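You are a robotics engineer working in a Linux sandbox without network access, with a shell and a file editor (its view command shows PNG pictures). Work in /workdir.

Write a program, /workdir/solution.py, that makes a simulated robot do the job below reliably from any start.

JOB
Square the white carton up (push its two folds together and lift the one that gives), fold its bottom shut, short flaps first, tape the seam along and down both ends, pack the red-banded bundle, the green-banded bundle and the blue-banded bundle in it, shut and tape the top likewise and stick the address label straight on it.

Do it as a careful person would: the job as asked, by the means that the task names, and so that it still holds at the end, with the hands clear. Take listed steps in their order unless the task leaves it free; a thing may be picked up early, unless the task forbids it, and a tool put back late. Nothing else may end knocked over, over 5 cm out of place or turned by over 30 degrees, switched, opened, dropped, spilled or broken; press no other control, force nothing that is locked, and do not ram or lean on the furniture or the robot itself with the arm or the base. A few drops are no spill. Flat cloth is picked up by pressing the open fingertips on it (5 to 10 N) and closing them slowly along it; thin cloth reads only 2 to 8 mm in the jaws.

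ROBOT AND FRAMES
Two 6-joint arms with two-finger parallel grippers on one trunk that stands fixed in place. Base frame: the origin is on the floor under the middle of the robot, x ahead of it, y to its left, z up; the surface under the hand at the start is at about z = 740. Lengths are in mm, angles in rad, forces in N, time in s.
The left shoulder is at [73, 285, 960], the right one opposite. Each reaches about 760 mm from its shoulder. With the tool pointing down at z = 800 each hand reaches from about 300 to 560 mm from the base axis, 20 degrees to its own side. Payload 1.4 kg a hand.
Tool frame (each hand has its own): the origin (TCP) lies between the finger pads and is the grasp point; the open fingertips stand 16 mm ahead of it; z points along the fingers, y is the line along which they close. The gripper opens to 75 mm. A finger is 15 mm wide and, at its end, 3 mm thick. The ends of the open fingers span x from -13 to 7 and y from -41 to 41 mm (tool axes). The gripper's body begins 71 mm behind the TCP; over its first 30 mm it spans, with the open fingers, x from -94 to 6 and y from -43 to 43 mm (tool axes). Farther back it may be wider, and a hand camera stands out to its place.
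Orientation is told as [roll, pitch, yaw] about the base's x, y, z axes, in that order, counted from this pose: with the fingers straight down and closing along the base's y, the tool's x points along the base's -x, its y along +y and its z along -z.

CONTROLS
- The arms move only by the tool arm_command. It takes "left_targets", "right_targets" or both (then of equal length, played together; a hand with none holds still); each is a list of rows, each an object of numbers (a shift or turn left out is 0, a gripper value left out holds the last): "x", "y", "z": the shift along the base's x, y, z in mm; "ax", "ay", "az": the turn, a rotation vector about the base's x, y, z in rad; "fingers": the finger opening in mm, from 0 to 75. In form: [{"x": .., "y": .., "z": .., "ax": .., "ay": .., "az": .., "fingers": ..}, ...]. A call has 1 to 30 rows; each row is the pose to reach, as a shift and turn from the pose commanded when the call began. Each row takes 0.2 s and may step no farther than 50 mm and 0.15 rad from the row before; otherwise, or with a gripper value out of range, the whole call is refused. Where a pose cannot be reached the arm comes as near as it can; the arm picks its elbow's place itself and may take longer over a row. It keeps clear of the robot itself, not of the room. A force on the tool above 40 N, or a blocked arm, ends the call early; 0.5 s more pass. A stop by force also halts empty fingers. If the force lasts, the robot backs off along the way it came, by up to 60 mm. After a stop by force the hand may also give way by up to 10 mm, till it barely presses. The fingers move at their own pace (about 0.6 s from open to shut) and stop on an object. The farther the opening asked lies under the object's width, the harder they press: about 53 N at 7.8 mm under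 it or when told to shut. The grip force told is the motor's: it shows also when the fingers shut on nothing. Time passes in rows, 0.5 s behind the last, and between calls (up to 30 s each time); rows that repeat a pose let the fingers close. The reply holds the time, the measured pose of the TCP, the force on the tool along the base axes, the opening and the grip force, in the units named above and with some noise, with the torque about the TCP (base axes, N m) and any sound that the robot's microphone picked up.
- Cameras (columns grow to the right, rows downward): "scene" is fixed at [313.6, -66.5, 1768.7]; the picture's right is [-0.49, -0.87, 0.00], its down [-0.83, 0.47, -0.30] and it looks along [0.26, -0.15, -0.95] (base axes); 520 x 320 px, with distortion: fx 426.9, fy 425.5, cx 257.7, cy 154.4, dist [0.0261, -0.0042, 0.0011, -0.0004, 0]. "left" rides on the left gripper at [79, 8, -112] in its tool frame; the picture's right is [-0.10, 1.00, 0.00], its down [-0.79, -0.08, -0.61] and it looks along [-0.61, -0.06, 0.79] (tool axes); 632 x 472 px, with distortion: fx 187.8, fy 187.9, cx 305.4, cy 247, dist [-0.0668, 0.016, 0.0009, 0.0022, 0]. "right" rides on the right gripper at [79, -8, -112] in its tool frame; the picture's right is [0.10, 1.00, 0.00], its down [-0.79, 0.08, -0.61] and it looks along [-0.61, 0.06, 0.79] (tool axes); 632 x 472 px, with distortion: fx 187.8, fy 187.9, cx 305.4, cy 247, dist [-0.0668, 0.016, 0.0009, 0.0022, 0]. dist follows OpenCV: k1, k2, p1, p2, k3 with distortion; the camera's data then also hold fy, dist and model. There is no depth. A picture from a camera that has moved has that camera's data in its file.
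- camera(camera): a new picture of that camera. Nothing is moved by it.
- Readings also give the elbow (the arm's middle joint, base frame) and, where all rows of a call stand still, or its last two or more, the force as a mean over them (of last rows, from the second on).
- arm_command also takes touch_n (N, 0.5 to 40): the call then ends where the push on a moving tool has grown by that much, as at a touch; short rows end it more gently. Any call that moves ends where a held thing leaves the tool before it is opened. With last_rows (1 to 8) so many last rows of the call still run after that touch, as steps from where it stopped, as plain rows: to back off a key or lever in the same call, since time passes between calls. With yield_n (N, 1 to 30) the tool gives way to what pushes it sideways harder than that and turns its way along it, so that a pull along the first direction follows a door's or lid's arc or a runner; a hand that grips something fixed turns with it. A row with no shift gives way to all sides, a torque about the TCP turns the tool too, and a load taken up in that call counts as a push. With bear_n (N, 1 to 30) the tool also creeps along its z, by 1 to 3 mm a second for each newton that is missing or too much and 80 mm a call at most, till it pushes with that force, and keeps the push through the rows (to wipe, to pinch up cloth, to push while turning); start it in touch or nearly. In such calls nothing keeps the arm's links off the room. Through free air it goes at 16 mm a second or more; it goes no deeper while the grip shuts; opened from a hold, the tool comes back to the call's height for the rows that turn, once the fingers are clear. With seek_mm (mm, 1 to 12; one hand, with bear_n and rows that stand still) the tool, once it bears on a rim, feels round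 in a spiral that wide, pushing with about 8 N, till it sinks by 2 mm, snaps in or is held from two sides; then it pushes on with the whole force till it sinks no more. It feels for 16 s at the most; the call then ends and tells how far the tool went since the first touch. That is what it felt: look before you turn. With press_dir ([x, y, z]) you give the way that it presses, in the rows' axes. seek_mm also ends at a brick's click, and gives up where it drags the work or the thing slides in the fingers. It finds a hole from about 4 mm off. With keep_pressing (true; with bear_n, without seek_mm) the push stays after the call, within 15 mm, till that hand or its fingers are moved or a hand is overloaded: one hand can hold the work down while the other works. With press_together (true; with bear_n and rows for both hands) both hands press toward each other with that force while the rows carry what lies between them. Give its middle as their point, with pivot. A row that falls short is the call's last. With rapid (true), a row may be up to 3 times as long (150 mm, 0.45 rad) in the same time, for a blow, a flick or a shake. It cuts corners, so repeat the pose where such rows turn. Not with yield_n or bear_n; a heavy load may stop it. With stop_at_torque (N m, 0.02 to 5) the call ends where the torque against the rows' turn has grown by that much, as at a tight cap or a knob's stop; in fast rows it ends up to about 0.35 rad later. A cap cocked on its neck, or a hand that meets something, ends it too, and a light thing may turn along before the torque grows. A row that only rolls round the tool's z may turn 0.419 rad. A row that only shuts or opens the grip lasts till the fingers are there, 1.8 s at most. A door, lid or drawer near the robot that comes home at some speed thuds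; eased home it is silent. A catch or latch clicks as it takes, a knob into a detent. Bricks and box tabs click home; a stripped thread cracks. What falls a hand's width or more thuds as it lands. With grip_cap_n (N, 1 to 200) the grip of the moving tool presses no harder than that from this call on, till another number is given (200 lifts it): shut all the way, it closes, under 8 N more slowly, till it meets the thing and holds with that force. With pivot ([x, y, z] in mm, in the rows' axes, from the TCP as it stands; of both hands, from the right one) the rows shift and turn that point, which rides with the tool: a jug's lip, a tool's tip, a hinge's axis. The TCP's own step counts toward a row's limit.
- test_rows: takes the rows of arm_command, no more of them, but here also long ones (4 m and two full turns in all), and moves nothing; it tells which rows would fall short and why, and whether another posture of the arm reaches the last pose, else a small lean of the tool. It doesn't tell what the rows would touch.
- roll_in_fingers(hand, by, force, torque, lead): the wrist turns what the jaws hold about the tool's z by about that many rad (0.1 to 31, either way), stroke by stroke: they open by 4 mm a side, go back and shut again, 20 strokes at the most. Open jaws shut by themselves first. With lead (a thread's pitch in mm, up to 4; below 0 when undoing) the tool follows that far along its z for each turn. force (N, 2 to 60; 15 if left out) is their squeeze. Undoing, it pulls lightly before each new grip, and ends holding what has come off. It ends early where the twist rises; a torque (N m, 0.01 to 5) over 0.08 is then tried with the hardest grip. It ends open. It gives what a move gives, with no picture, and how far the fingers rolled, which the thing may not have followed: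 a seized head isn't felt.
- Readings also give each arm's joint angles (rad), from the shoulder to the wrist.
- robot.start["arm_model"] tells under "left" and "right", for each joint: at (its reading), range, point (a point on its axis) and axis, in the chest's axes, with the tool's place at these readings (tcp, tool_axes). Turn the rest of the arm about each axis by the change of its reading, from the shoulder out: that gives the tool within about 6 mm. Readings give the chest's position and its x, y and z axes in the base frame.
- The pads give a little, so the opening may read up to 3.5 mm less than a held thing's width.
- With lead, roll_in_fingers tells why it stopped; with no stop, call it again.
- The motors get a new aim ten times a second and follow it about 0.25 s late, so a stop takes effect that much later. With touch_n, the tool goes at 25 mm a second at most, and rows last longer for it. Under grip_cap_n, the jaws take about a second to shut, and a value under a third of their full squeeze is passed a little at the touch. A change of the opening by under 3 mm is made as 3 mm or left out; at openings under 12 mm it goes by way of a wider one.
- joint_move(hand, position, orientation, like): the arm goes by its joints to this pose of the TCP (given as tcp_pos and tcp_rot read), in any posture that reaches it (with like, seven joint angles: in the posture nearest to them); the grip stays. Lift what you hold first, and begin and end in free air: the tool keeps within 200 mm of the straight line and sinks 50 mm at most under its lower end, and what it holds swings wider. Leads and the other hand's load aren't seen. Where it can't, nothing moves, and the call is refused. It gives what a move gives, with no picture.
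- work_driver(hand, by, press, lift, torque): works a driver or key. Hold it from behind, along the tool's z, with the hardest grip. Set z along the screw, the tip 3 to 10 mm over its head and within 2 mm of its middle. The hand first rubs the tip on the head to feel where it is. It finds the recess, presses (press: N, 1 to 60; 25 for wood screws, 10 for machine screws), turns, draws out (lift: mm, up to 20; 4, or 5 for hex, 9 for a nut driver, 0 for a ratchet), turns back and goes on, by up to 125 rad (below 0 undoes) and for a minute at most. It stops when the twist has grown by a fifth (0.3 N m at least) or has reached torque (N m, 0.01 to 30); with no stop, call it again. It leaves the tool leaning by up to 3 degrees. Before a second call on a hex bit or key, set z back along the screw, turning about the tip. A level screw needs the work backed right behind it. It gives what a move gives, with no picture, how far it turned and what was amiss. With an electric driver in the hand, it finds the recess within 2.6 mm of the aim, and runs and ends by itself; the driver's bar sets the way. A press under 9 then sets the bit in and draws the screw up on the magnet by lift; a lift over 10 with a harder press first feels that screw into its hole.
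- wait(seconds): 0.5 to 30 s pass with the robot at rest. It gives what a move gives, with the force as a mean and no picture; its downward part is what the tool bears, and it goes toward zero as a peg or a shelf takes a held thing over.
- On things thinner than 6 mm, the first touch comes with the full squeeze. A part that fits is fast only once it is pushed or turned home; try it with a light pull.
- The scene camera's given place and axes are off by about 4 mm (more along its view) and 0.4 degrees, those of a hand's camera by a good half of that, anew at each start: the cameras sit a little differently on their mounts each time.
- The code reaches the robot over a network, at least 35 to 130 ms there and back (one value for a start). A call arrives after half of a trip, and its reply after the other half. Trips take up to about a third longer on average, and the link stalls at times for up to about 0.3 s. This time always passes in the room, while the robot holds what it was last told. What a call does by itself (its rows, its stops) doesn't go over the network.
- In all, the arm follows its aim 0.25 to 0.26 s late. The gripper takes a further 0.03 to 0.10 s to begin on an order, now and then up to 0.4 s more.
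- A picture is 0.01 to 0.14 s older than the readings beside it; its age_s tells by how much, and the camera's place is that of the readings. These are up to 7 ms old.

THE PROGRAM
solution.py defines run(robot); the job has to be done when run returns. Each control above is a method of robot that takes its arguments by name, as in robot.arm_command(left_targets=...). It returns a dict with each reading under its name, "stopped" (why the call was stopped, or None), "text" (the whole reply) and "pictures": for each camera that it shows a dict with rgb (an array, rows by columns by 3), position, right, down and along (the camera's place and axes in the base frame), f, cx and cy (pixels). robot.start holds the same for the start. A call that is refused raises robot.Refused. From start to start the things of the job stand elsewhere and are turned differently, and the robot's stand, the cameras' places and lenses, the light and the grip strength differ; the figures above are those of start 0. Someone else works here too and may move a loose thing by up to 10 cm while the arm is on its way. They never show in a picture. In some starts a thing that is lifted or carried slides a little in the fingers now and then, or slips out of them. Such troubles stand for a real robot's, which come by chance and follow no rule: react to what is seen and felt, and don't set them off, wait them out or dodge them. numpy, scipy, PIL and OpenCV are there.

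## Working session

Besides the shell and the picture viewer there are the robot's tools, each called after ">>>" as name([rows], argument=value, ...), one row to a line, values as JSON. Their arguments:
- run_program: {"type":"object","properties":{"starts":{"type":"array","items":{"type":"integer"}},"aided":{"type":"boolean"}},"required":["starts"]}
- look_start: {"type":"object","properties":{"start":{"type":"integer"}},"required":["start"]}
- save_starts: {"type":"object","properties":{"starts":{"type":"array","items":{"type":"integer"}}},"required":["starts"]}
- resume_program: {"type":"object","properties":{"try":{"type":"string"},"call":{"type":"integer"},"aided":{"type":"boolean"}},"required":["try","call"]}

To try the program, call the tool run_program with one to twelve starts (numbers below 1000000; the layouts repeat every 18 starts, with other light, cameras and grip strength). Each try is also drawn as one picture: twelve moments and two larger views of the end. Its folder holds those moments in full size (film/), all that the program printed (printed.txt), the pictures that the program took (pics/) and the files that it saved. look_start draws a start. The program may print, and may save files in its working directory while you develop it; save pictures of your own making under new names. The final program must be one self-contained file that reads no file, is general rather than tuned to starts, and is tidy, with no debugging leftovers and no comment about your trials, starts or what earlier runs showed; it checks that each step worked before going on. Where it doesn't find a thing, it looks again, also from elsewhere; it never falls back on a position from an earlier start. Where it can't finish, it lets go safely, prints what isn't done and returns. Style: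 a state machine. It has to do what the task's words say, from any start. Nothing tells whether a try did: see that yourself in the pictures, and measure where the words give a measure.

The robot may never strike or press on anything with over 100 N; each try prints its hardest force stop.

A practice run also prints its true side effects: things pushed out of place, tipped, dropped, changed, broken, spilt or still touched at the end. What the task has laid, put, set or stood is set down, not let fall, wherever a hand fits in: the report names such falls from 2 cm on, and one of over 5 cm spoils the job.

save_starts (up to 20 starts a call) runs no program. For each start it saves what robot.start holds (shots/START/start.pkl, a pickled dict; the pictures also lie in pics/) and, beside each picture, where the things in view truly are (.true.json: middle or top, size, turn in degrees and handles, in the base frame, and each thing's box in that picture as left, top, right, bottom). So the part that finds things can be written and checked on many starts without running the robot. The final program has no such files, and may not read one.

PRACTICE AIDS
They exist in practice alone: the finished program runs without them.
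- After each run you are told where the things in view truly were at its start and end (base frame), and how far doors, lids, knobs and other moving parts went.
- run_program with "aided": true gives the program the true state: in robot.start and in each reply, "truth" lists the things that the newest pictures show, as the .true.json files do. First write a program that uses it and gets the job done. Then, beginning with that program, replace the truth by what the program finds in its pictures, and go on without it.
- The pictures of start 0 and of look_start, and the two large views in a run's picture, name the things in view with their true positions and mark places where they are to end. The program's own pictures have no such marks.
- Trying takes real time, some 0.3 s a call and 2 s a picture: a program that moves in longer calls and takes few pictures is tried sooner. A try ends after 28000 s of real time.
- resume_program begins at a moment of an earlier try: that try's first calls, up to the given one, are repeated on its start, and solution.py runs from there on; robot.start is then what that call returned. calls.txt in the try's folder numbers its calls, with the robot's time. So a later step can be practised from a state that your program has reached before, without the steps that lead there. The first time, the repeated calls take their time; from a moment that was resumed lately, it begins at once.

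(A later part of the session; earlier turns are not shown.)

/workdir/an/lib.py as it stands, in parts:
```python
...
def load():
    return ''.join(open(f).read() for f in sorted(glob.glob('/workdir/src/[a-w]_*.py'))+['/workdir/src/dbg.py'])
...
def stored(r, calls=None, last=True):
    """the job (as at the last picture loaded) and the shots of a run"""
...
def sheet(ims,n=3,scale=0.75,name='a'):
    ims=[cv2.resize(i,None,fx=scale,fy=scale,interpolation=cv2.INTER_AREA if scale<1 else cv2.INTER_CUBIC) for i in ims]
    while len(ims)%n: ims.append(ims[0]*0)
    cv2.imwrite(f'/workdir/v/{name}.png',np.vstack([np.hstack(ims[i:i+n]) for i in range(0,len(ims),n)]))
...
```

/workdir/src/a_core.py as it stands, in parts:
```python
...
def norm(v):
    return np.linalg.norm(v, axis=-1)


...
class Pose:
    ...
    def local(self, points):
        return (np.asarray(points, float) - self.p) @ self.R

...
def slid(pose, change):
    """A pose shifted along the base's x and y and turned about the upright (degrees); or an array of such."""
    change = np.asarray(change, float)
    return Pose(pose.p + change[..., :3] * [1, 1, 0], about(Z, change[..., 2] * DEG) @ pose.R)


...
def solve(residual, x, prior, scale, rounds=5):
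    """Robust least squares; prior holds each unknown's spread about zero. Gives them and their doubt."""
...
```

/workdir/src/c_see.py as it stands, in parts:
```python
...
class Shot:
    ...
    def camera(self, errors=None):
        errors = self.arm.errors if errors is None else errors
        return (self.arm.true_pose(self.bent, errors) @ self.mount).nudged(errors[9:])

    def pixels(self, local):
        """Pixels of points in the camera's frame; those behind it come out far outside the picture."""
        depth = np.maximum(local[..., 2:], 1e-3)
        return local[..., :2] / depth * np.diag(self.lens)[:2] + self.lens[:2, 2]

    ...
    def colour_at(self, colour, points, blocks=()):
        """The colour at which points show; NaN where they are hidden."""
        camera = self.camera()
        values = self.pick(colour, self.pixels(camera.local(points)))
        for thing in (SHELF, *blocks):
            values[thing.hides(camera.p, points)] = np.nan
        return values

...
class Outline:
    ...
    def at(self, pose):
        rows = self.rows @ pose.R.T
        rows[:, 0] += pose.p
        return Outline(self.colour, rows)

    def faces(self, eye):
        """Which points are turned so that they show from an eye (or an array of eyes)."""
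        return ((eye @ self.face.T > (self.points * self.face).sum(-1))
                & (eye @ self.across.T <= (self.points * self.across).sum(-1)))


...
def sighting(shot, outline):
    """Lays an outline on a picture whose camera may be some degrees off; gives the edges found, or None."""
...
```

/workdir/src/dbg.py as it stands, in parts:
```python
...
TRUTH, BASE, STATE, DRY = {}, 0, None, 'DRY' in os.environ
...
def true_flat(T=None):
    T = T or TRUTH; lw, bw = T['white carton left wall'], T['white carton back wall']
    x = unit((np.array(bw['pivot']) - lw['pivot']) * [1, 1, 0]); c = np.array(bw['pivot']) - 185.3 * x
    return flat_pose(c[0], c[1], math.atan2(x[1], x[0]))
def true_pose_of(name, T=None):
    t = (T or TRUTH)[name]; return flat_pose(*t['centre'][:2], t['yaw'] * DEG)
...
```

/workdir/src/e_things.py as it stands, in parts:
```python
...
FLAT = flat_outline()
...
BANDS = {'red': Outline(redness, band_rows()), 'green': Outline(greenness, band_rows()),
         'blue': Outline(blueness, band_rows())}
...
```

>>> run_program(starts=[1,2,6,8,9,17], aided=true)

```text
start 1: the program ran to its end; ended at 128 s after 70 calls; force stops 0; side effects: none; picture: runs/079_start1/film.png
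truly, at the start (base frame, mm): red-banded bundle middle [689.0, 39.0, 757.0], turned 144.0 degrees; white carton inside top [359.0, -190.0, 818.0], turned -107.0 degrees; green-banded bundle middle [497.0, -15.0, 757.0], turned 33.0 degrees; blue-banded bundle middle [592.0, -75.0, 757.0], turned -135.0 degrees; address label middle [763.0, -82.0, 815.0], turned -155.0 degrees; white carton left bottom flap middle [331.0, -145.0, 748.0], turned to 0.0 degrees (shut 90.0, open 0.0); white carton front bottom flap middle [317.0, -177.0, 742.0], turned to 0.0 degrees (shut 90.0, open 0.0); white carton left wall middle [412.0, -169.0, 748.0], turned to 2.0 degrees (shut 90.0, open 0.0); white carton back bottom flap middle [274.0, -321.0, 751.0], turned to 0.0 degrees (shut 90.0, open 0.0); white carton back wall middle [359.0, -346.0, 751.0], turned to 178.0 degrees (shut 90.0, open 0.0); white carton left top flap middle [494.0, -193.0, 748.0], turned to 0.0 degrees (shut 90.0, open 0.0); white carton front top flap middle [487.0, -228.0, 742.0], turned to 0.0 degrees (shut 90.0, open 0.0); white carton back top flap middle [444.0, -372.0, 751.0], turned to 0.0 degrees (shut 90.0, open 0.0); red tape gun middle [199.0, -571.0, 769.0], turned -15.0 degrees; carton leaflet middle [647.0, -493.0, 873.0], turned -129.0 degrees
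truly, at the end (base frame, mm): white carton middle [402.0, -203.0, 742.0], turned -107.0 degrees; red-banded bundle middle [689.0, 39.0, 757.0], turned 144.0 degrees; white carton inside top [359.0, -190.0, 818.0], turned -107.0 degrees; green-banded bundle middle [497.0, -15.0, 757.0], turned 33.0 degrees; blue-banded bundle middle [592.0, -75.0, 757.0], turned -135.0 degrees; address label middle [763.0, -82.0, 815.0], turned -155.0 degrees; red tape gun middle [199.0, -571.0, 769.0], turned -15.0 degrees; white carton back bottom flap middle [274.0, -321.0, 751.0], turned to 0.0 degrees (shut 90.0, open 0.0); white carton back wall middle [359.0, -346.0, 751.0], turned to 178.0 degrees (shut 90.0, open 0.0); white carton back top flap middle [444.0, -372.0, 751.0], turned to 0.0 degrees (shut 90.0, open 0.0); letter u block middle [18.0, -633.0, 752.0], turned -127.0 degrees; letter t block middle [-35.0, -580.0, 752.0], turned 51.0 degrees
truly, parts that move: white carton left bottom flap turns from 90 (shut) to 0 (open) degrees: 0 at the start, 0 to 0 on the way, 0 at the end; white carton front bottom flap turns from 90 (shut) to 0 (open) degrees: 0 at the start, 0 to 0 on the way, 0 at the end; white carton left wall turns from 90 (shut) to 0 (open) degrees: 2 at the start, 2 to 2 on the way, 2 at the end; white carton back bottom flap turns from 90 (shut) to 0 (open) degrees: 0 at the start, 0 to 0 on the way, 0 at the end; white carton back wall turns from 90 (shut) to 0 (open) degrees: 178 at the start, 178 to 178 on the way, 178 at the end; white carton left top flap turns from 90 (shut) to 0 (open) degrees: 0 at the start, 0 to 0 on the way, 0 at the end; white carton front top flap turns from 90 (shut) to 0 (open) degrees: 0 at the start, 0 to 0 on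 the way, 0 at the end; white carton back top flap turns from 90 (shut) to 0 (open) degrees: 0 at the start, 0 to 0 on the way, 0 at the end

start 2: the program ran to its end; ended at 126 s after 70 calls; force stops 0; side effects: none; picture: runs/079_start2/film.png
truly, at the start (base frame, mm): red-banded bundle middle [573.0, 25.0, 757.0], turned 38.0 degrees; white carton inside top [370.0, -274.0, 818.0], turned -159.0 degrees; green-banded bundle middle [546.0, -172.0, 757.0], turned -129.0 degrees; blue-banded bundle middle [599.0, -282.0, 757.0], turned 128.0 degrees; address label middle [667.0, -33.0, 815.0], turned -127.0 degrees; white carton back bottom flap middle [214.0, -285.0, 751.0], turned to 0.0 degrees (shut 90.0, open 0.0); white carton back wall middle [245.0, -368.0, 751.0], turned to 178.0 degrees (shut 90.0, open 0.0); white carton front bottom flap middle [354.0, -232.0, 742.0], turned to 0.0 degrees (shut 90.0, open 0.0); white carton left bottom flap middle [388.0, -224.0, 748.0], turned to 0.0 degrees (shut 90.0, open 0.0); white carton left wall middle [418.0, -303.0, 748.0], turned to 2.0 degrees (shut 90.0, open 0.0); white carton right bottom flap middle [182.0, -301.0, 744.0], turned to -0.0 degrees (shut 90.0, open 0.0); white carton back top flap middle [277.0, -451.0, 751.0], turned to 0.0 degrees (shut 90.0, open 0.0); white carton front top flap middle [417.0, -399.0, 742.0], turned to 0.0 degrees (shut 90.0, open 0.0); white carton left top flap middle [448.0, -383.0, 748.0], turned to 0.0 degrees (shut 90.0, open 0.0); white carton right top flap middle [242.0, -460.0, 744.0], turned to -0.0 degrees (shut 90.0, open 0.0); red tape gun middle [200.0, -585.0, 769.0], turned -48.0 degrees
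truly, at the end (base frame, mm): red-banded bundle middle [573.0, 25.0, 757.0], turned 38.0 degrees; white carton inside top [370.0, -274.0, 818.0], turned -159.0 degrees; green-banded bundle middle [546.0, -172.0, 757.0], turned -129.0 degrees; blue-banded bundle middle [599.0, -282.0, 757.0], turned 128.0 degrees; address label middle [667.0, -33.0, 815.0], turned -127.0 degrees; red tape gun middle [200.0, -585.0, 769.0], turned -48.0 degrees; white carton back top flap middle [277.0, -451.0, 751.0], turned to 0.0 degrees (shut 90.0, open 0.0); white carton right top flap middle [242.0, -460.0, 744.0], turned to -0.0 degrees (shut 90.0, open 0.0); white carton back wall middle [245.0, -368.0, 751.0], turned to 178.0 degrees (shut 90.0, open 0.0); white carton front top flap middle [417.0, -399.0, 742.0], turned to 0.0 degrees (shut 90.0, open 0.0); white carton left top flap middle [448.0, -383.0, 748.0], turned to 0.0 degrees (shut 90.0, open 0.0); white carton back bottom flap middle [214.0, -285.0, 751.0], turned to 0.0 degrees (shut 90.0, open 0.0); white carton left wall middle [418.0, -303.0, 748.0], turned to 2.0 degrees (shut 90.0, open 0.0)
truly, parts that move: white carton back bottom flap turns from 90 (shut) to 0 (open) degrees: 0 at the start, 0 to 0 on the way, 0 at the end; white carton back wall turns from 90 (shut) to 0 (open) degrees: 178 at the start, 178 to 178 on the way, 178 at the end; white carton front bottom flap turns from 90 (shut) to 0 (open) degrees: 0 at the start, 0 to 0 on the way, 0 at the end; white carton left bottom flap turns from 90 (shut) to 0 (open) degrees: 0 at the start, 0 to 0 on the way, 0 at the end; white carton left wall turns from 90 (shut) to 0 (open) degrees: 2 at the start, 2 to 2 on the way, 2 at the end; white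 carton right bottom flap turns from 90 (shut) to 0 (open) degrees: -0 at the start, -0 to -0 on the way, -0 at the end; white carton back top flap turns from 90 (shut) to 0 (open) degrees: 0 at the start, 0 to 0 on the way, 0 at the end; white carton front top flap turns from 90 (shut) to 0 (open) degrees: 0 at the start, 0 to 0 on the way, 0 at the end

start 6: the program ran to its end; ended at 130 s after 69 calls; force stops 0; side effects: none; picture: runs/079_start6/film.png
truly, at the start (base frame, mm): red-banded bundle middle [506.0, -210.0, 757.0], turned -76.0 degrees; white carton inside top [280.0, -216.0, 818.0], turned -135.0 degrees; green-banded bundle middle [407.0, -18.0, 757.0], turned 102.0 degrees; blue-banded bundle middle [508.0, 81.0, 757.0], turned -119.0 degrees; address label middle [590.0, -110.0, 815.0], turned -135.0 degrees; white carton front top flap middle [374.0, -310.0, 742.0], turned to 0.0 degrees (shut 90.0, open 0.0); white carton back top flap middle [268.0, -416.0, 751.0], turned to 0.0 degrees (shut 90.0, open 0.0); white carton left top flap middle [396.0, -283.0, 748.0], turned to 0.0 degrees (shut 90.0, open 0.0); white carton back wall middle [205.0, -354.0, 751.0], turned to 178.0 degrees (shut 90.0, open 0.0); white carton left wall middle [336.0, -223.0, 748.0], turned to 2.0 degrees (shut 90.0, open 0.0); carton leaflet middle [505.0, -547.0, 873.0], turned -135.0 degrees; white carton left bottom flap middle [276.0, -163.0, 748.0], turned to 0.0 degrees (shut 90.0, open 0.0); white carton front bottom flap middle [248.0, -185.0, 742.0], turned to 0.0 degrees (shut 90.0, open 0.0); white carton back bottom flap middle [142.0, -291.0, 751.0], turned to 0.0 degrees (shut 90.0, open 0.0); red tape gun middle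 [30.0, -548.0, 769.0], turned -35.0 degrees; label feeder middle [609.0, -128.0, 777.0], turned -135.0 degrees
truly, at the end (base frame, mm): white carton middle [311.0, -248.0, 742.0], turned -135.0 degrees; red-banded bundle middle [506.0, -210.0, 757.0], turned -76.0 degrees; white carton inside top [280.0, -216.0, 818.0], turned -135.0 degrees; green-banded bundle middle [407.0, -18.0, 757.0], turned 102.0 degrees; blue-banded bundle middle [508.0, 81.0, 757.0], turned -119.0 degrees; address label middle [590.0, -110.0, 815.0], turned -135.0 degrees; white carton back top flap middle [268.0, -416.0, 751.0], turned to 0.0 degrees (shut 90.0, open 0.0); red tape gun middle [30.0, -548.0, 769.0], turned -35.0 degrees; white carton back wall middle [205.0, -354.0, 751.0], turned to 178.0 degrees (shut 90.0, open 0.0); carton leaflet middle [505.0, -547.0, 873.0], turned -135.0 degrees; white carton back bottom flap middle [142.0, -291.0, 751.0], turned to 0.0 degrees (shut 90.0, open 0.0); white carton front top flap middle [374.0, -310.0, 742.0], turned to 0.0 degrees (shut 90.0, open 0.0); white carton left top flap middle [396.0, -283.0, 748.0], turned to 0.0 degrees (shut 90.0, open 0.0)
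truly, parts that move: white carton front top flap turns from 90 (shut) to 0 (open) degrees: 0 at the start, 0 to 0 on the way, 0 at the end; white carton back top flap turns from 90 (shut) to 0 (open) degrees: 0 at the start, 0 to 0 on the way, 0 at the end; white carton left top flap turns from 90 (shut) to 0 (open) degrees: 0 at the start, 0 to 0 on the way, 0 at the end; white carton back wall turns from 90 (shut) to 0 (open) degrees: 178 at the start, 178 to 178 on the way, 178 at the end; white carton left wall turns from 90 (shut) to 0 (open) degrees: 2 at the start, 2 to 2 on the way, 2 at the end; white carton left bottom flap turns from 90 (shut) to 0 (open) degrees: 0 at the start, 0 to 0 on the way, 0 at the end; white carton front bottom flap turns from 90 (shut) to 0 (open) degrees: 0 at the start, 0 to 0 on the way, 0 at the end; white carton back bottom flap turns from 90 (shut) to 0 (open) degrees: 0 at the start, 0 to 0 on the way, 0 at the end

start 8: the program ran to its end; ended at 118 s after 68 calls; force stops 0; side effects: none; picture: runs/079_start8/film.png
truly, at the start (base frame, mm): white carton middle [256.0, -212.0, 742.0], turned -128.0 degrees; red-banded bundle middle [496.0, 60.0, 757.0], turned -149.0 degrees; white carton inside top [221.0, -184.0, 818.0], turned -128.0 degrees; green-banded bundle middle [533.0, -80.0, 757.0], turned 131.0 degrees; blue-banded bundle middle [448.0, -121.0, 757.0], turned -61.0 degrees; address label middle [660.0, -149.0, 815.0], turned -109.0 degrees; white carton left top flap middle [345.0, -237.0, 748.0], turned to 0.0 degrees (shut 90.0, open 0.0); white carton front top flap middle [326.0, -267.0, 742.0], turned to 0.0 degrees (shut 90.0, open 0.0); white carton left wall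 middle [278.0, -184.0, 748.0], turned to 2.0 degrees (shut 90.0, open 0.0); white carton back top flap middle [232.0, -384.0, 751.0], turned to 0.0 degrees (shut 90.0, open 0.0); white carton left bottom flap middle [212.0, -131.0, 748.0], turned to 0.0 degrees (shut 90.0, open 0.0); white carton back wall middle [163.0, -329.0, 751.0], turned to 178.0 degrees (shut 90.0, open 0.0); white carton front bottom flap middle [187.0, -156.0, 742.0], turned to 0.0 degrees (shut 90.0, open 0.0); white carton back bottom flap middle [93.0, -274.0, 751.0], turned to 0.0 degrees (shut 90.0, open 0.0); carton leaflet middle [509.0, -487.0, 873.0], turned -126.0 degrees; label feeder middle [684.0, -158.0, 777.0], turned -109.0 degrees
truly, at the end (base frame, mm): white carton middle [256.0, -212.0, 742.0], turned -128.0 degrees; red-banded bundle middle [496.0, 60.0, 757.0], turned -149.0 degrees; white carton inside top [221.0, -184.0, 818.0], turned -128.0 degrees; green-banded bundle middle [533.0, -80.0, 757.0], turned 131.0 degrees; blue-banded bundle middle [448.0, -121.0, 757.0], turned -61.0 degrees; address label middle [660.0, -149.0, 815.0], turned -109.0 degrees; white carton back top flap middle [232.0, -384.0, 751.0], turned to 0.0 degrees (shut 90.0, open 0.0); carton leaflet middle [509.0, -487.0, 873.0], turned -126.0 degrees; red tape gun middle [59.0, -629.0, 769.0], turned -40.0 degrees; white carton back wall middle [163.0, -329.0, 751.0], turned to 178.0 degrees (shut 90.0, open 0.0); white carton front top flap middle [326.0, -267.0, 742.0], turned to 0.0 degrees (shut 90.0, open 0.0); white carton back bottom flap middle [93.0, -274.0, 751.0], turned to 0.0 degrees (shut 90.0, open 0.0)
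truly, parts that move: white carton left top flap turns from 90 (shut) to 0 (open) degrees: 0 at the start, 0 to 0 on the way, 0 at the end; white carton front top flap turns from 90 (shut) to 0 (open) degrees: 0 at the start, 0 to 0 on the way, 0 at the end; white carton left wall turns from 90 (shut) to 0 (open) degrees: 2 at the start, 2 to 2 on the way, 2 at the end; white carton back top flap turns from 90 (shut) to 0 (open) degrees: 0 at the start, 0 to 0 on the way, 0 at the end; white carton left bottom flap turns from 90 (shut) to 0 (open) degrees: 0 at the start, 0 to 0 on the way, 0 at the end; white carton back wall turns from 90 (shut) to 0 (open) degrees: 178 at the start, 178 to 178 on the way, 178 at the end; white carton front bottom flap turns from 90 (shut) to 0 (open) degrees: 0 at the start, 0 to 0 on the way, 0 at the end; white carton back bottom flap turns from 90 (shut) to 0 (open) degrees: 0 at the start, 0 to 0 on the way, 0 at the end

start 9: the program ran to its end; ended at 132 s after 68 calls; force stops 0; side effects: none; picture: runs/079_start9/film.png
truly, at the start (base frame, mm): red-banded bundle middle [495.0, 30.0, 757.0], turned 66.0 degrees; white carton inside top [345.0, -142.0, 818.0], turned -135.0 degrees; green-banded bundle middle [691.0, 24.0, 757.0], turned -104.0 degrees; blue-banded bundle middle [598.0, -149.0, 757.0], turned -34.0 degrees; address label middle [735.0, -76.0, 815.0], turned -134.0 degrees; white carton left wall middle [401.0, -149.0, 748.0], turned to 2.0 degrees (shut 90.0, open 0.0); white carton front bottom flap middle [313.0, -111.0, 742.0], turned to 0.0 degrees (shut 90.0, open 0.0); white carton left bottom flap middle [341.0, -89.0, 748.0], turned to 0.0 degrees (shut 90.0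, open 0.0); white carton back wall middle [271.0, -280.0, 751.0], turned to 178.0 degrees (shut 90.0, open 0.0); white carton front top flap middle [439.0, -236.0, 742.0], turned to 0.0 degrees (shut 90.0, open 0.0); white carton left top flap middle [461.0, -208.0, 748.0], turned to 0.0 degrees (shut 90.0, open 0.0); white carton back bottom flap middle [208.0, -218.0, 751.0], turned to 0.0 degrees (shut 90.0, open 0.0); white carton back top flap middle [334.0, -343.0, 751.0], turned to 0.0 degrees (shut 90.0, open 0.0); carton leaflet middle [576.0, -476.0, 873.0], turned -135.0 degrees; red tape gun middle [146.0, -551.0, 769.0], turned -23.0 degrees
truly, at the end (base frame, mm): white carton middle [376.0, -174.0, 742.0], turned -135.0 degrees; red-banded bundle middle [495.0, 30.0, 757.0], turned 66.0 degrees; white carton inside top [345.0, -142.0, 818.0], turned -135.0 degrees; green-banded bundle middle [691.0, 24.0, 757.0], turned -104.0 degrees; blue-banded bundle middle [598.0, -149.0, 757.0], turned -34.0 degrees; address label middle [735.0, -76.0, 815.0], turned -134.0 degrees; red tape gun middle [146.0, -551.0, 769.0], turned -23.0 degrees; white carton back top flap middle [334.0, -343.0, 751.0], turned to 0.0 degrees (shut 90.0, open 0.0); white carton back wall middle [271.0, -280.0, 751.0], turned to 178.0 degrees (shut 90.0, open 0.0); carton leaflet middle [576.0, -476.0, 873.0], turned -135.0 degrees; letter u block middle [-18.0, -598.0, 752.0], turned -127.0 degrees
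truly, parts that move: white carton left wall turns from 90 (shut) to 0 (open) degrees: 2 at the start, 2 to 2 on the way, 2 at the end; white carton front bottom flap turns from 90 (shut) to 0 (open) degrees: 0 at the start, 0 to 0 on the way, 0 at the end; white carton left bottom flap turns from 90 (shut) to 0 (open) degrees: 0 at the start, 0 to 0 on the way, 0 at the end; white carton back wall turns from 90 (shut) to 0 (open) degrees: 178 at the start, 178 to 178 on the way, 178 at the end; white carton front top flap turns from 90 (shut) to 0 (open) degrees: 0 at the start, 0 to 0 on the way, 0 at the end; white carton left top flap turns from 90 (shut) to 0 (open) degrees: 0 at the start, 0 to 0 on the way, 0 at the end; white carton back bottom flap turns from 90 (shut) to 0 (open) degrees: 0 at the start, 0 to 0 on the way, 0 at the end; white carton back top flap turns from 90 (shut) to 0 (open) degrees: 0 at the start, 0 to 0 on the way, 0 at the end

start 17: the program ran to its end; ended at 131 s after 69 calls; force stops 0; side effects: none; picture: runs/079_start17/film.png
truly, at the start (base frame, mm): red-banded bundle middle [671.0, -99.0, 757.0], turned 14.0 degrees; white carton inside top [348.0, -271.0, 818.0], turned -117.0 degrees; green-banded bundle middle [536.0, -51.0, 757.0], turned 14.0 degrees; blue-banded bundle middle [632.0, -246.0, 757.0], turned -13.0 degrees; address label middle [773.0, -175.0, 815.0], turned -120.0 degrees; white carton left bottom flap middle [329.0, -221.0, 748.0], turned to 0.0 degrees (shut 90.0, open 0.0); white carton front bottom flap middle [309.0, -251.0, 742.0], turned to 0.0 degrees (shut 90.0, open 0.0); white carton left wall middle [404.0, -260.0, 748.0], turned to 2.0 degrees (shut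 90.0, open 0.0); white carton back bottom flap middle [240.0, -384.0, 751.0], turned to 0.0 degrees (shut 90.0, open 0.0); white carton back wall middle [319.0, -425.0, 751.0], turned to 178.0 degrees (shut 90.0, open 0.0); white carton left top flap middle [480.0, -299.0, 748.0], turned to 0.0 degrees (shut 90.0, open 0.0); white carton front top flap middle [467.0, -332.0, 742.0], turned to 0.0 degrees (shut 90.0, open 0.0); white carton back top flap middle [398.0, -466.0, 751.0], turned to 0.0 degrees (shut 90.0, open 0.0)
truly, at the end (base frame, mm): white carton middle [388.0, -292.0, 742.0], turned -117.0 degrees; red-banded bundle middle [671.0, -99.0, 757.0], turned 14.0 degrees; white carton inside top [348.0, -271.0, 818.0], turned -117.0 degrees; green-banded bundle middle [536.0, -51.0, 757.0], turned 14.0 degrees; blue-banded bundle middle [632.0, -246.0, 757.0], turned -13.0 degrees; address label middle [773.0, -175.0, 815.0], turned -120.0 degrees; white carton back wall middle [319.0, -425.0, 751.0], turned to 178.0 degrees (shut 90.0, open 0.0); red tape gun middle [238.0, -651.0, 769.0], turned -44.0 degrees; white carton back bottom flap middle [240.0, -384.0, 751.0], turned to 0.0 degrees (shut 90.0, open 0.0); white carton back top flap middle [398.0, -466.0, 751.0], turned to 0.0 degrees (shut 90.0, open 0.0); white carton front bottom flap middle [309.0, -251.0, 742.0], turned to 0.0 degrees (shut 90.0, open 0.0)
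truly, parts that move: white carton left bottom flap turns from 90 (shut) to 0 (open) degrees: 0 at the start, 0 to 0 on the way, 0 at the end; white carton front bottom flap turns from 90 (shut) to 0 (open) degrees: 0 at the start, 0 to 0 on the way, 0 at the end; white carton left wall turns from 90 (shut) to 0 (open) degrees: 2 at the start, 2 to 2 on the way, 2 at the end; white carton back bottom flap turns from 90 (shut) to 0 (open) degrees: 0 at the start, 0 to 0 on the way, 0 at the end; white carton back wall turns from 90 (shut) to 0 (open) degrees: 178 at the start, 178 to 178 on the way, 178 at the end; white carton left top flap turns from 90 (shut) to 0 (open) degrees: 0 at the start, 0 to 0 on the way, 0 at the end; white carton front top flap turns from 90 (shut) to 0 (open) degrees: 0 at the start, 0 to 0 on the way, 0 at the end; white carton back top flap turns from 90 (shut) to 0 (open) degrees: 0 at the start, 0 to 0 on the way, 0 at the end
```

```bash
cd /workdir && cat > p.sh <<'EOF'
#!/bin/bash
# p.sh RUN [lines] [width]: the tails of what the tries of a run printed
for d in $(ls -d /workdir/runs/$1* | sort -V); do echo "== $(basename $d)"; grep -v '^ *$' $d/printed.txt | cut -c1-${3:-230} | tail -${2:-6}; done
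EOF
chmod +x p.sh; ./p.sh 079
```

```text
== 079_start1
red (6 -0 6.2) 0.63; green (6 -3 -2.6) 0.8; blue (6 -1 -0.5) 0.54; label (5 -5 -0.1) 0.99; gun (6 1 1.1) 0.81; leaflet (4 -4 -0.5) 0.94; flat (3 -2 -0.5) table [632. 205.] -135
red (-1 9 5.2) 0.62; green (-1 4 -1.2) 0.74; blue (3 5 -3.0) 0.45; label (-2 4 0.2) 0.87; gun (8 5 2.0) 0.83; leaflet (4 5 0.3) 0.87; flat (1 4 0.4) table [625. 210.] -135
cal 26 163 70
== 079_start2
red (-31 2 -4.6) 0.4; green (-24 1 -7.7) 0.51; blue (-22 9 8.5) 0.29; label (-29 3 0.3) 0.98; gun (-15 -2 1.9) 0.63; leaflet no truth 0.83; flat (-25 1 0.7) table [562. 172.] -135
red (-20 -16 -6.1) 0.48; green (-20 -17 -9.4) 0.52; blue (-21 -12 3.9) 0.3; label (-20 -21 -2.4) 0.93; gun (-24 -3 -0.1) 0.66; leaflet (-27 -13 -1.1) 0.79; flat (-25 -5 -1.4) table [577. 152.] -137
FAILED not found: blue
cal 26 146 70
== 079_start6
red (5 -6 -1.0) 0.85; green (9 -4 -4.1) 0.63; blue (1 -9 -1.2) 0.24; label (5 -7 -0.6) 0.98; gun (5 -3 0.7) 0.84; leaflet (1 -8 -0.4) 0.91; flat (2 -5 -0.4) table [499. 199.] -136
red (1 1 0.0) 0.85; green (2 1 -3.5) 0.62; blue (-3 6 2.0) 0.23; label (-2 -0 -0.2) 0.96; gun (7 -0 1.3) 0.81; leaflet (1 -1 0.3) 0.95; flat (0 -0 0.4) table [488. 202.] -136
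FAILED not found: blue
cal 26 165 69
== 079_start8
red (-13 10 2.8) 0.42; green (-12 9 1.4) 0.59; blue (-11 10 2.1) 0.38; label (-14 6 0.2) 0.89; gun (-2 -0 2.0) 0.67; leaflet (-10 4 1.3) 0.93; flat (-12 2 0.7) table [509. 174.] -135
red (2 -8 -2.3) 0.39; green (-1 -10 0.0) 0.55; blue (-1 -5 0.0) 0.4; label (-6 -16 -2.2) 0.87; gun (-9 -3 -0.2) 0.69; leaflet (-10 -10 -0.8) 0.9; flat (-7 -4 -1.2) table [526. 157.] -137
FAILED not found: red, blue
cal 26 151 68
== 079_start9
red (-9 -4 -3.9) 0.7; green (-8 -6 -7.3) 0.71; blue (-10 -2 7.2) 0.45; label (-12 -6 -0.4) 1.0; gun (-8 -2 0.6) 0.74; leaflet (-12 -5 0.3) 0.89; flat (-12 -4 -0.2) table [586. 235.] -136
red (-6 -8 -3.0) 0.6; green (-6 -11 -8.0) 0.73; blue (-9 -3 7.0) 0.51; label (-10 -11 -1.1) 0.93; gun (-6 -2 0.6) 0.78; leaflet (-11 -7 0.1) 0.9; flat (-9 -4 -0.5) table [590. 229.] -136
cal 25 150 68
== 079_start17
red (0 7 -0.4) 0.2; green (-1 6 1.6) 0.53; blue (-6 6 18.7) 0.26; label (-5 1 -0.2) 0.87; gun (6 -0 2.1) 0.66; leaflet no truth 0.9; flat (-2 1 0.1) table [621. 141.] -136
red (-3 1 -0.9) 0.24; green (-1 2 4.6) 0.49; blue (0 2 7.6) 0.23; label (-6 -5 -0.3) 0.82; gun (5 -4 1.5) 0.6; leaflet (-1 -1 0.3) 0.82; flat (-2 -2 0.2) table [620. 133.] -137
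FAILED not found: red, blue
cal 26 164 69
```

```bash
cd /workdir && python3 - <<'EOF'
exec(open('/workdir/an/lib.py').read()); exec(load())
import warnings; warnings.simplefilter('ignore'); ims=[]
for n in (17,2,6):
    job,S=stored(f'079_start{n}'); print(n,job.left.errors.round(1),job.right.errors.round(1),sep='\n')
    for c in BANDS:
        B=job.bundles.get(c) or job.seen[c][0] if hasattr(job,'seen') else true_pose_of(c+'-banded bundle')
        B=job.seen[c][0]; print(TRUTH[c+'-banded bundle']['size'],end='')
        best=min(S[:27],key=lambda s:norm(s.camera().p-B.p)+1000*np.isnan(s.colour_at(whiteness,B.at([[0,0,30.],[40,0,30],[-40,0,30]]))).any())
        p=best.pixels(best.camera().local(B.at([0,0,20.]))).astype(int); im=best.rgb[max(p[1]-45,0):p[1]+45,max(p[0]-45,0):p[0]+45][...,::-1]
        im=cv2.resize(im,(360,360),interpolation=cv2.INTER_CUBIC); o=BANDS[c].at(B); cam=best.camera()
        for q in (best.pixels(cam.local(o.points[o.faces(cam.p)]))-np.maximum(p-45,0)+.5)*4: cv2.circle(im,tuple(q.astype(int).tolist()),1,(0,255,255),-1)
        ims.append(im)
sheet(ims,5,0.8)
EOF
```

```text
17
[-0.2 -0.9  1.1 -0.7 -1.3  3.9 -0.6  3.6  2.1  0.1 -0.4 -2.1  0.1  0.4  0.2]
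[-0.5  0.1 -0.5 -0.  -2.  -0.6  0.6 -3.6  2.7 -3.1  3.6 -2.   0.  -0.1 -0. ]
[98.0, 55.0, 34.0][98.0, 55.0, 34.0][98.0, 55.0, 34.0]2
[ 1.9 -0.5  0.5 -0.1  1.8 -0.4 -5.1 -1.   2.7 -1.2 -1.2  2.3 -0.1 -0.1 -0.1]
[-1.5 -1.   1.4  4.9 -1.  -0.5  5.1  0.9 -2.7 -0.1  2.7 -2.2 -0.   0.1 -0. ]
[98.0, 55.0, 34.0][98.0, 55.0, 34.0][98.0, 55.0, 34.0]6
[-0.  -1.3  1.1 -0.6  0.2 -0.1  0.8 -1.7 -0.3  0.1 -0.7  1.8 -0.2 -0.  -0. ]
[ 0.7 -0.7  0.8 -2.   1.8  0.4 -0.9  1.7  2.9 -0.5  2.  -1.4 -0.  -0.1 -0. ]
[98.0, 55.0, 34.0][98.0, 55.0, 34.0][98.0, 55.0, 34.0]
```

View /workdir/v/a.png

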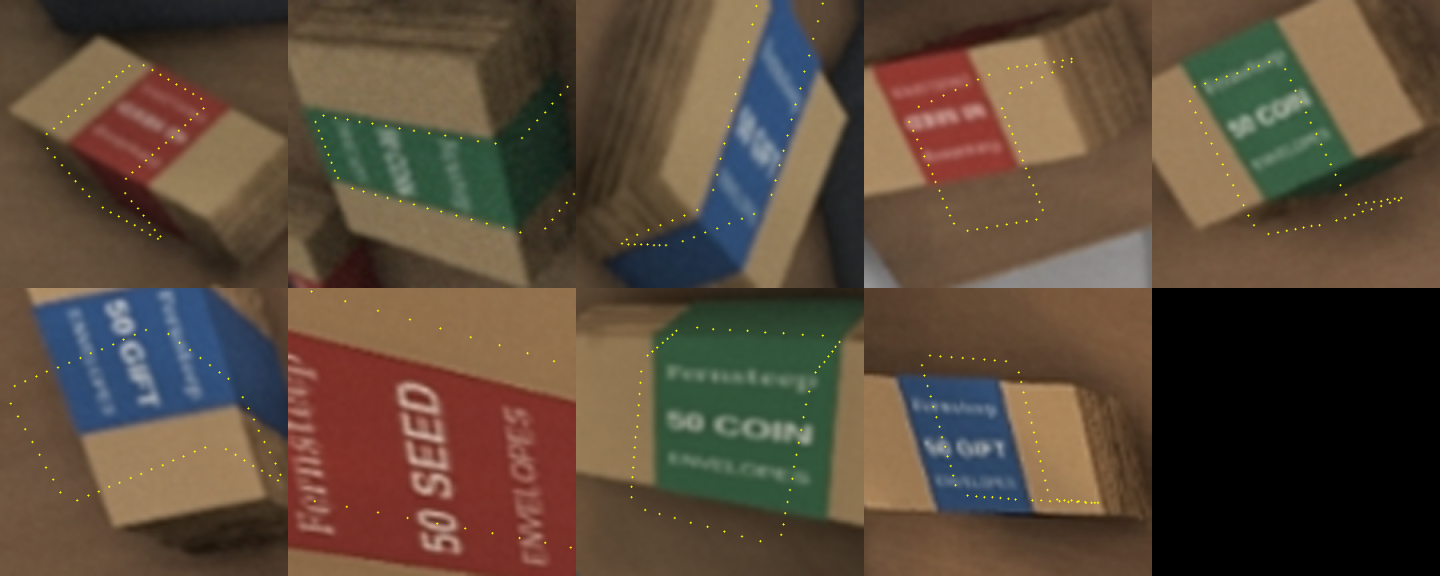

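```bash
cd /workdir && cat > an/c1.py <<'EOF'
exec(open('/workdir/an/lib.py').read()); exec(load())
import warnings; warnings.simplefilter('ignore')
for n in (2,8,9):
    job,S=stored(f'079_start{n}'); F=true_flat(); sg=list(filter(None,(sighting(s,FLAT.at(job.flat)) for s in S[:27]))); arms=[job.right,job.left]
    def misfit(x,pose):
        points, parts = slid(pose, x[:3]).at(FLAT.points), []
        for shot, index, found, normal in sg:
            camera = shot.camera(x[3:].reshape(-1, 15)[arms.index(shot.arm)])
            parts.append(((shot.pixels(camera.local(points[index[::2]])) - found[::2]) * normal[::2]).sum(-1))
        return np.concatenate(parts)
    for tag,p3,sc,rounds in (('free',[40,40,8],0.4,9),('free',[40,40,8],0.4,18),('fixed',[.01,.01,.01],0.4,18),('loose',[40,40,8],1.5,12),('loose',[40,40,8],3,12)):
        spread=np.array(p3+([1.5]*6+[6,4,2]+[2.5]*3+[0.2]*3)*2)/1.5
        x,d=solve(lambda x:misfit(x,F),np.zeros(33),spread,sc,rounds); r=misfit(x,F)
        print(n,tag,sc,len(r),'med %.3f rms %.3f'%(np.median(np.abs(r)),r.std()),x[:3].round(1),d[:3].round(1),'R',x[3:12].round(1),'L',x[18:27].round(1))
EOF
timeout 550 python3 an/c1.py
```

```text
2 free 0.4 2610 med 0.457 rms 1.036 [-24.8  -4.1  -1.1] [3.8 2.5 0.4] R [-1.2 -1.   1.4  4.9 -1.  -0.5  5.5  0.5 -2.7] L [ 1.8 -0.4  0.3  0.2  1.8 -0.2 -4.9 -0.5  3.2]
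2 free 0.4 2610 med 0.462 rms 1.027 [-24.9  -4.1  -1.1] [3.8 2.5 0.4] R [-1.2 -1.   1.4  4.9 -1.  -0.5  5.5  0.5 -2.5] L [ 1.8 -0.4  0.3  0.2  1.8 -0.2 -4.9 -0.5  3.2]
2 fixed 0.4 2610 med 0.460 rms 1.040 [-0.  0.  0.] [0. 0. 0.] R [-0.2 -1.   1.3  4.9 -1.  -0.6 29.2  0.6 -2.5] L [ 0.7 -0.4  0.3  0.1  1.8 -0.2  7.3 -1.1  3.2]
2 loose 1.5 2610 med 0.528 rms 0.991 [-24.4  -4.2  -1. ] [3.8 2.6 0.4] R [-1.3 -0.7  1.1  5.  -1.  -0.6  5.4  0.7 -2. ] L [ 1.8 -0.4  0.2  0.2  1.8 -0.1 -4.8 -0.7  2.2]
2 loose 3 2610 med 0.555 rms 0.983 [-24.1  -4.   -1. ] [3.8 2.6 0.4] R [-1.2 -0.5  0.9  5.  -1.  -0.6  5.2  0.6 -1.3] L [ 1.8 -0.5  0.2  0.3  1.8 -0.1 -4.6 -0.6  1.2]
8 free 0.4 2050 med 0.341 rms 0.689 [-6.9 -3.8 -1.1] [3.5 2.2 0.4] R [-2.  -0.8  1.   1.3 -2.4 -0.3  4.9 -1.4 -0.2] L [ 0.9 -0.4  0.6 -3.6 -0.7  1.  -4.8  1.5  6.3]
8 free 0.4 2050 med 0.340 rms 0.688 [-6.9 -3.8 -1.1] [3.5 2.2 0.4] R [-2.  -0.8  1.   1.3 -2.4 -0.3  4.9 -1.4 -0.2] L [ 0.9 -0.4  0.6 -3.6 -0.7  1.  -4.8  1.5  6.3]
8 fixed 0.4 2050 med 0.341 rms 0.689 [-0. -0. -0.] [0. 0. 0.] R [-0.9 -0.8  1.   1.3 -2.4 -0.3 12.3 -0.2 -0.2] L [-0.1 -0.4  0.6 -3.6 -0.7  1.  -8.7  2.3  6.3]
8 loose 1.5 2050 med 0.385 rms 0.683 [-6.9 -3.7 -1. ] [3.5 2.2 0.4] R [-2.  -0.7  0.9  1.3 -2.4 -0.3  4.8 -1.4  0.1] L [ 1.  -0.5  0.5 -3.5 -0.7  1.1 -4.7  1.5  4.4]
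8 loose 3 2050 med 0.418 rms 0.700 [-6.9 -3.7 -1. ] [3.5 2.2 0.4] R [-1.9 -0.6  0.9  1.3 -2.4 -0.3  4.7 -1.5  0.2] L [ 1.  -0.7  0.4 -3.3 -0.7  1.2 -4.6  1.5  2.2]
9 free 0.4 2650 med 0.363 rms 0.749 [-9.4 -3.2 -0.3] [3.3 2.7 0.4] R [-0.6 -0.8  0.9  1.1 -0.3 -3.   1.5  0.9  2.5] L [ 0.4 -0.3  0.6 -0.7 -0.4 -0.5 -1.3 -0.9  3.6]
9 free 0.4 2650 med 0.363 rms 0.749 [-9.4 -3.2 -0.3] [3.3 2.7 0.4] R [-0.6 -0.8  0.9  1.1 -0.3 -3.   1.5  0.9  2.5] L [ 0.4 -0.3  0.6 -0.7 -0.4 -0.5 -1.3 -0.9  3.6]
9 fixed 0.4 2650 med 0.364 rms 0.749 [-0. -0.  0.] [0. 0. 0.] R [-0.3 -0.8  0.9  1.1 -0.3 -3.  11.2  2.9  2.5] L [ 0.1 -0.3  0.6 -0.7 -0.4 -0.5  5.3  1.   3.6]
9 loose 1.5 2650 med 0.414 rms 0.722 [-9.5 -3.7 -0.3] [3.3 2.7 0.4] R [-0.6 -0.9  0.9  1.1 -0.3 -3.   1.7  0.9  1.8] L [ 0.4 -0.4  0.5 -0.6 -0.4 -0.4 -1.5 -0.8  2.7]
9 loose 3 2650 med 0.456 rms 0.724 [-9.8 -3.8 -0.3] [3.3 2.7 0.4] R [-0.6 -0.9  0.9  1.2 -0.4 -3.   1.8  0.8  1.3] L [ 0.4 -0.5  0.5 -0.6 -0.4 -0.4 -1.6 -0.7  2. ]
```

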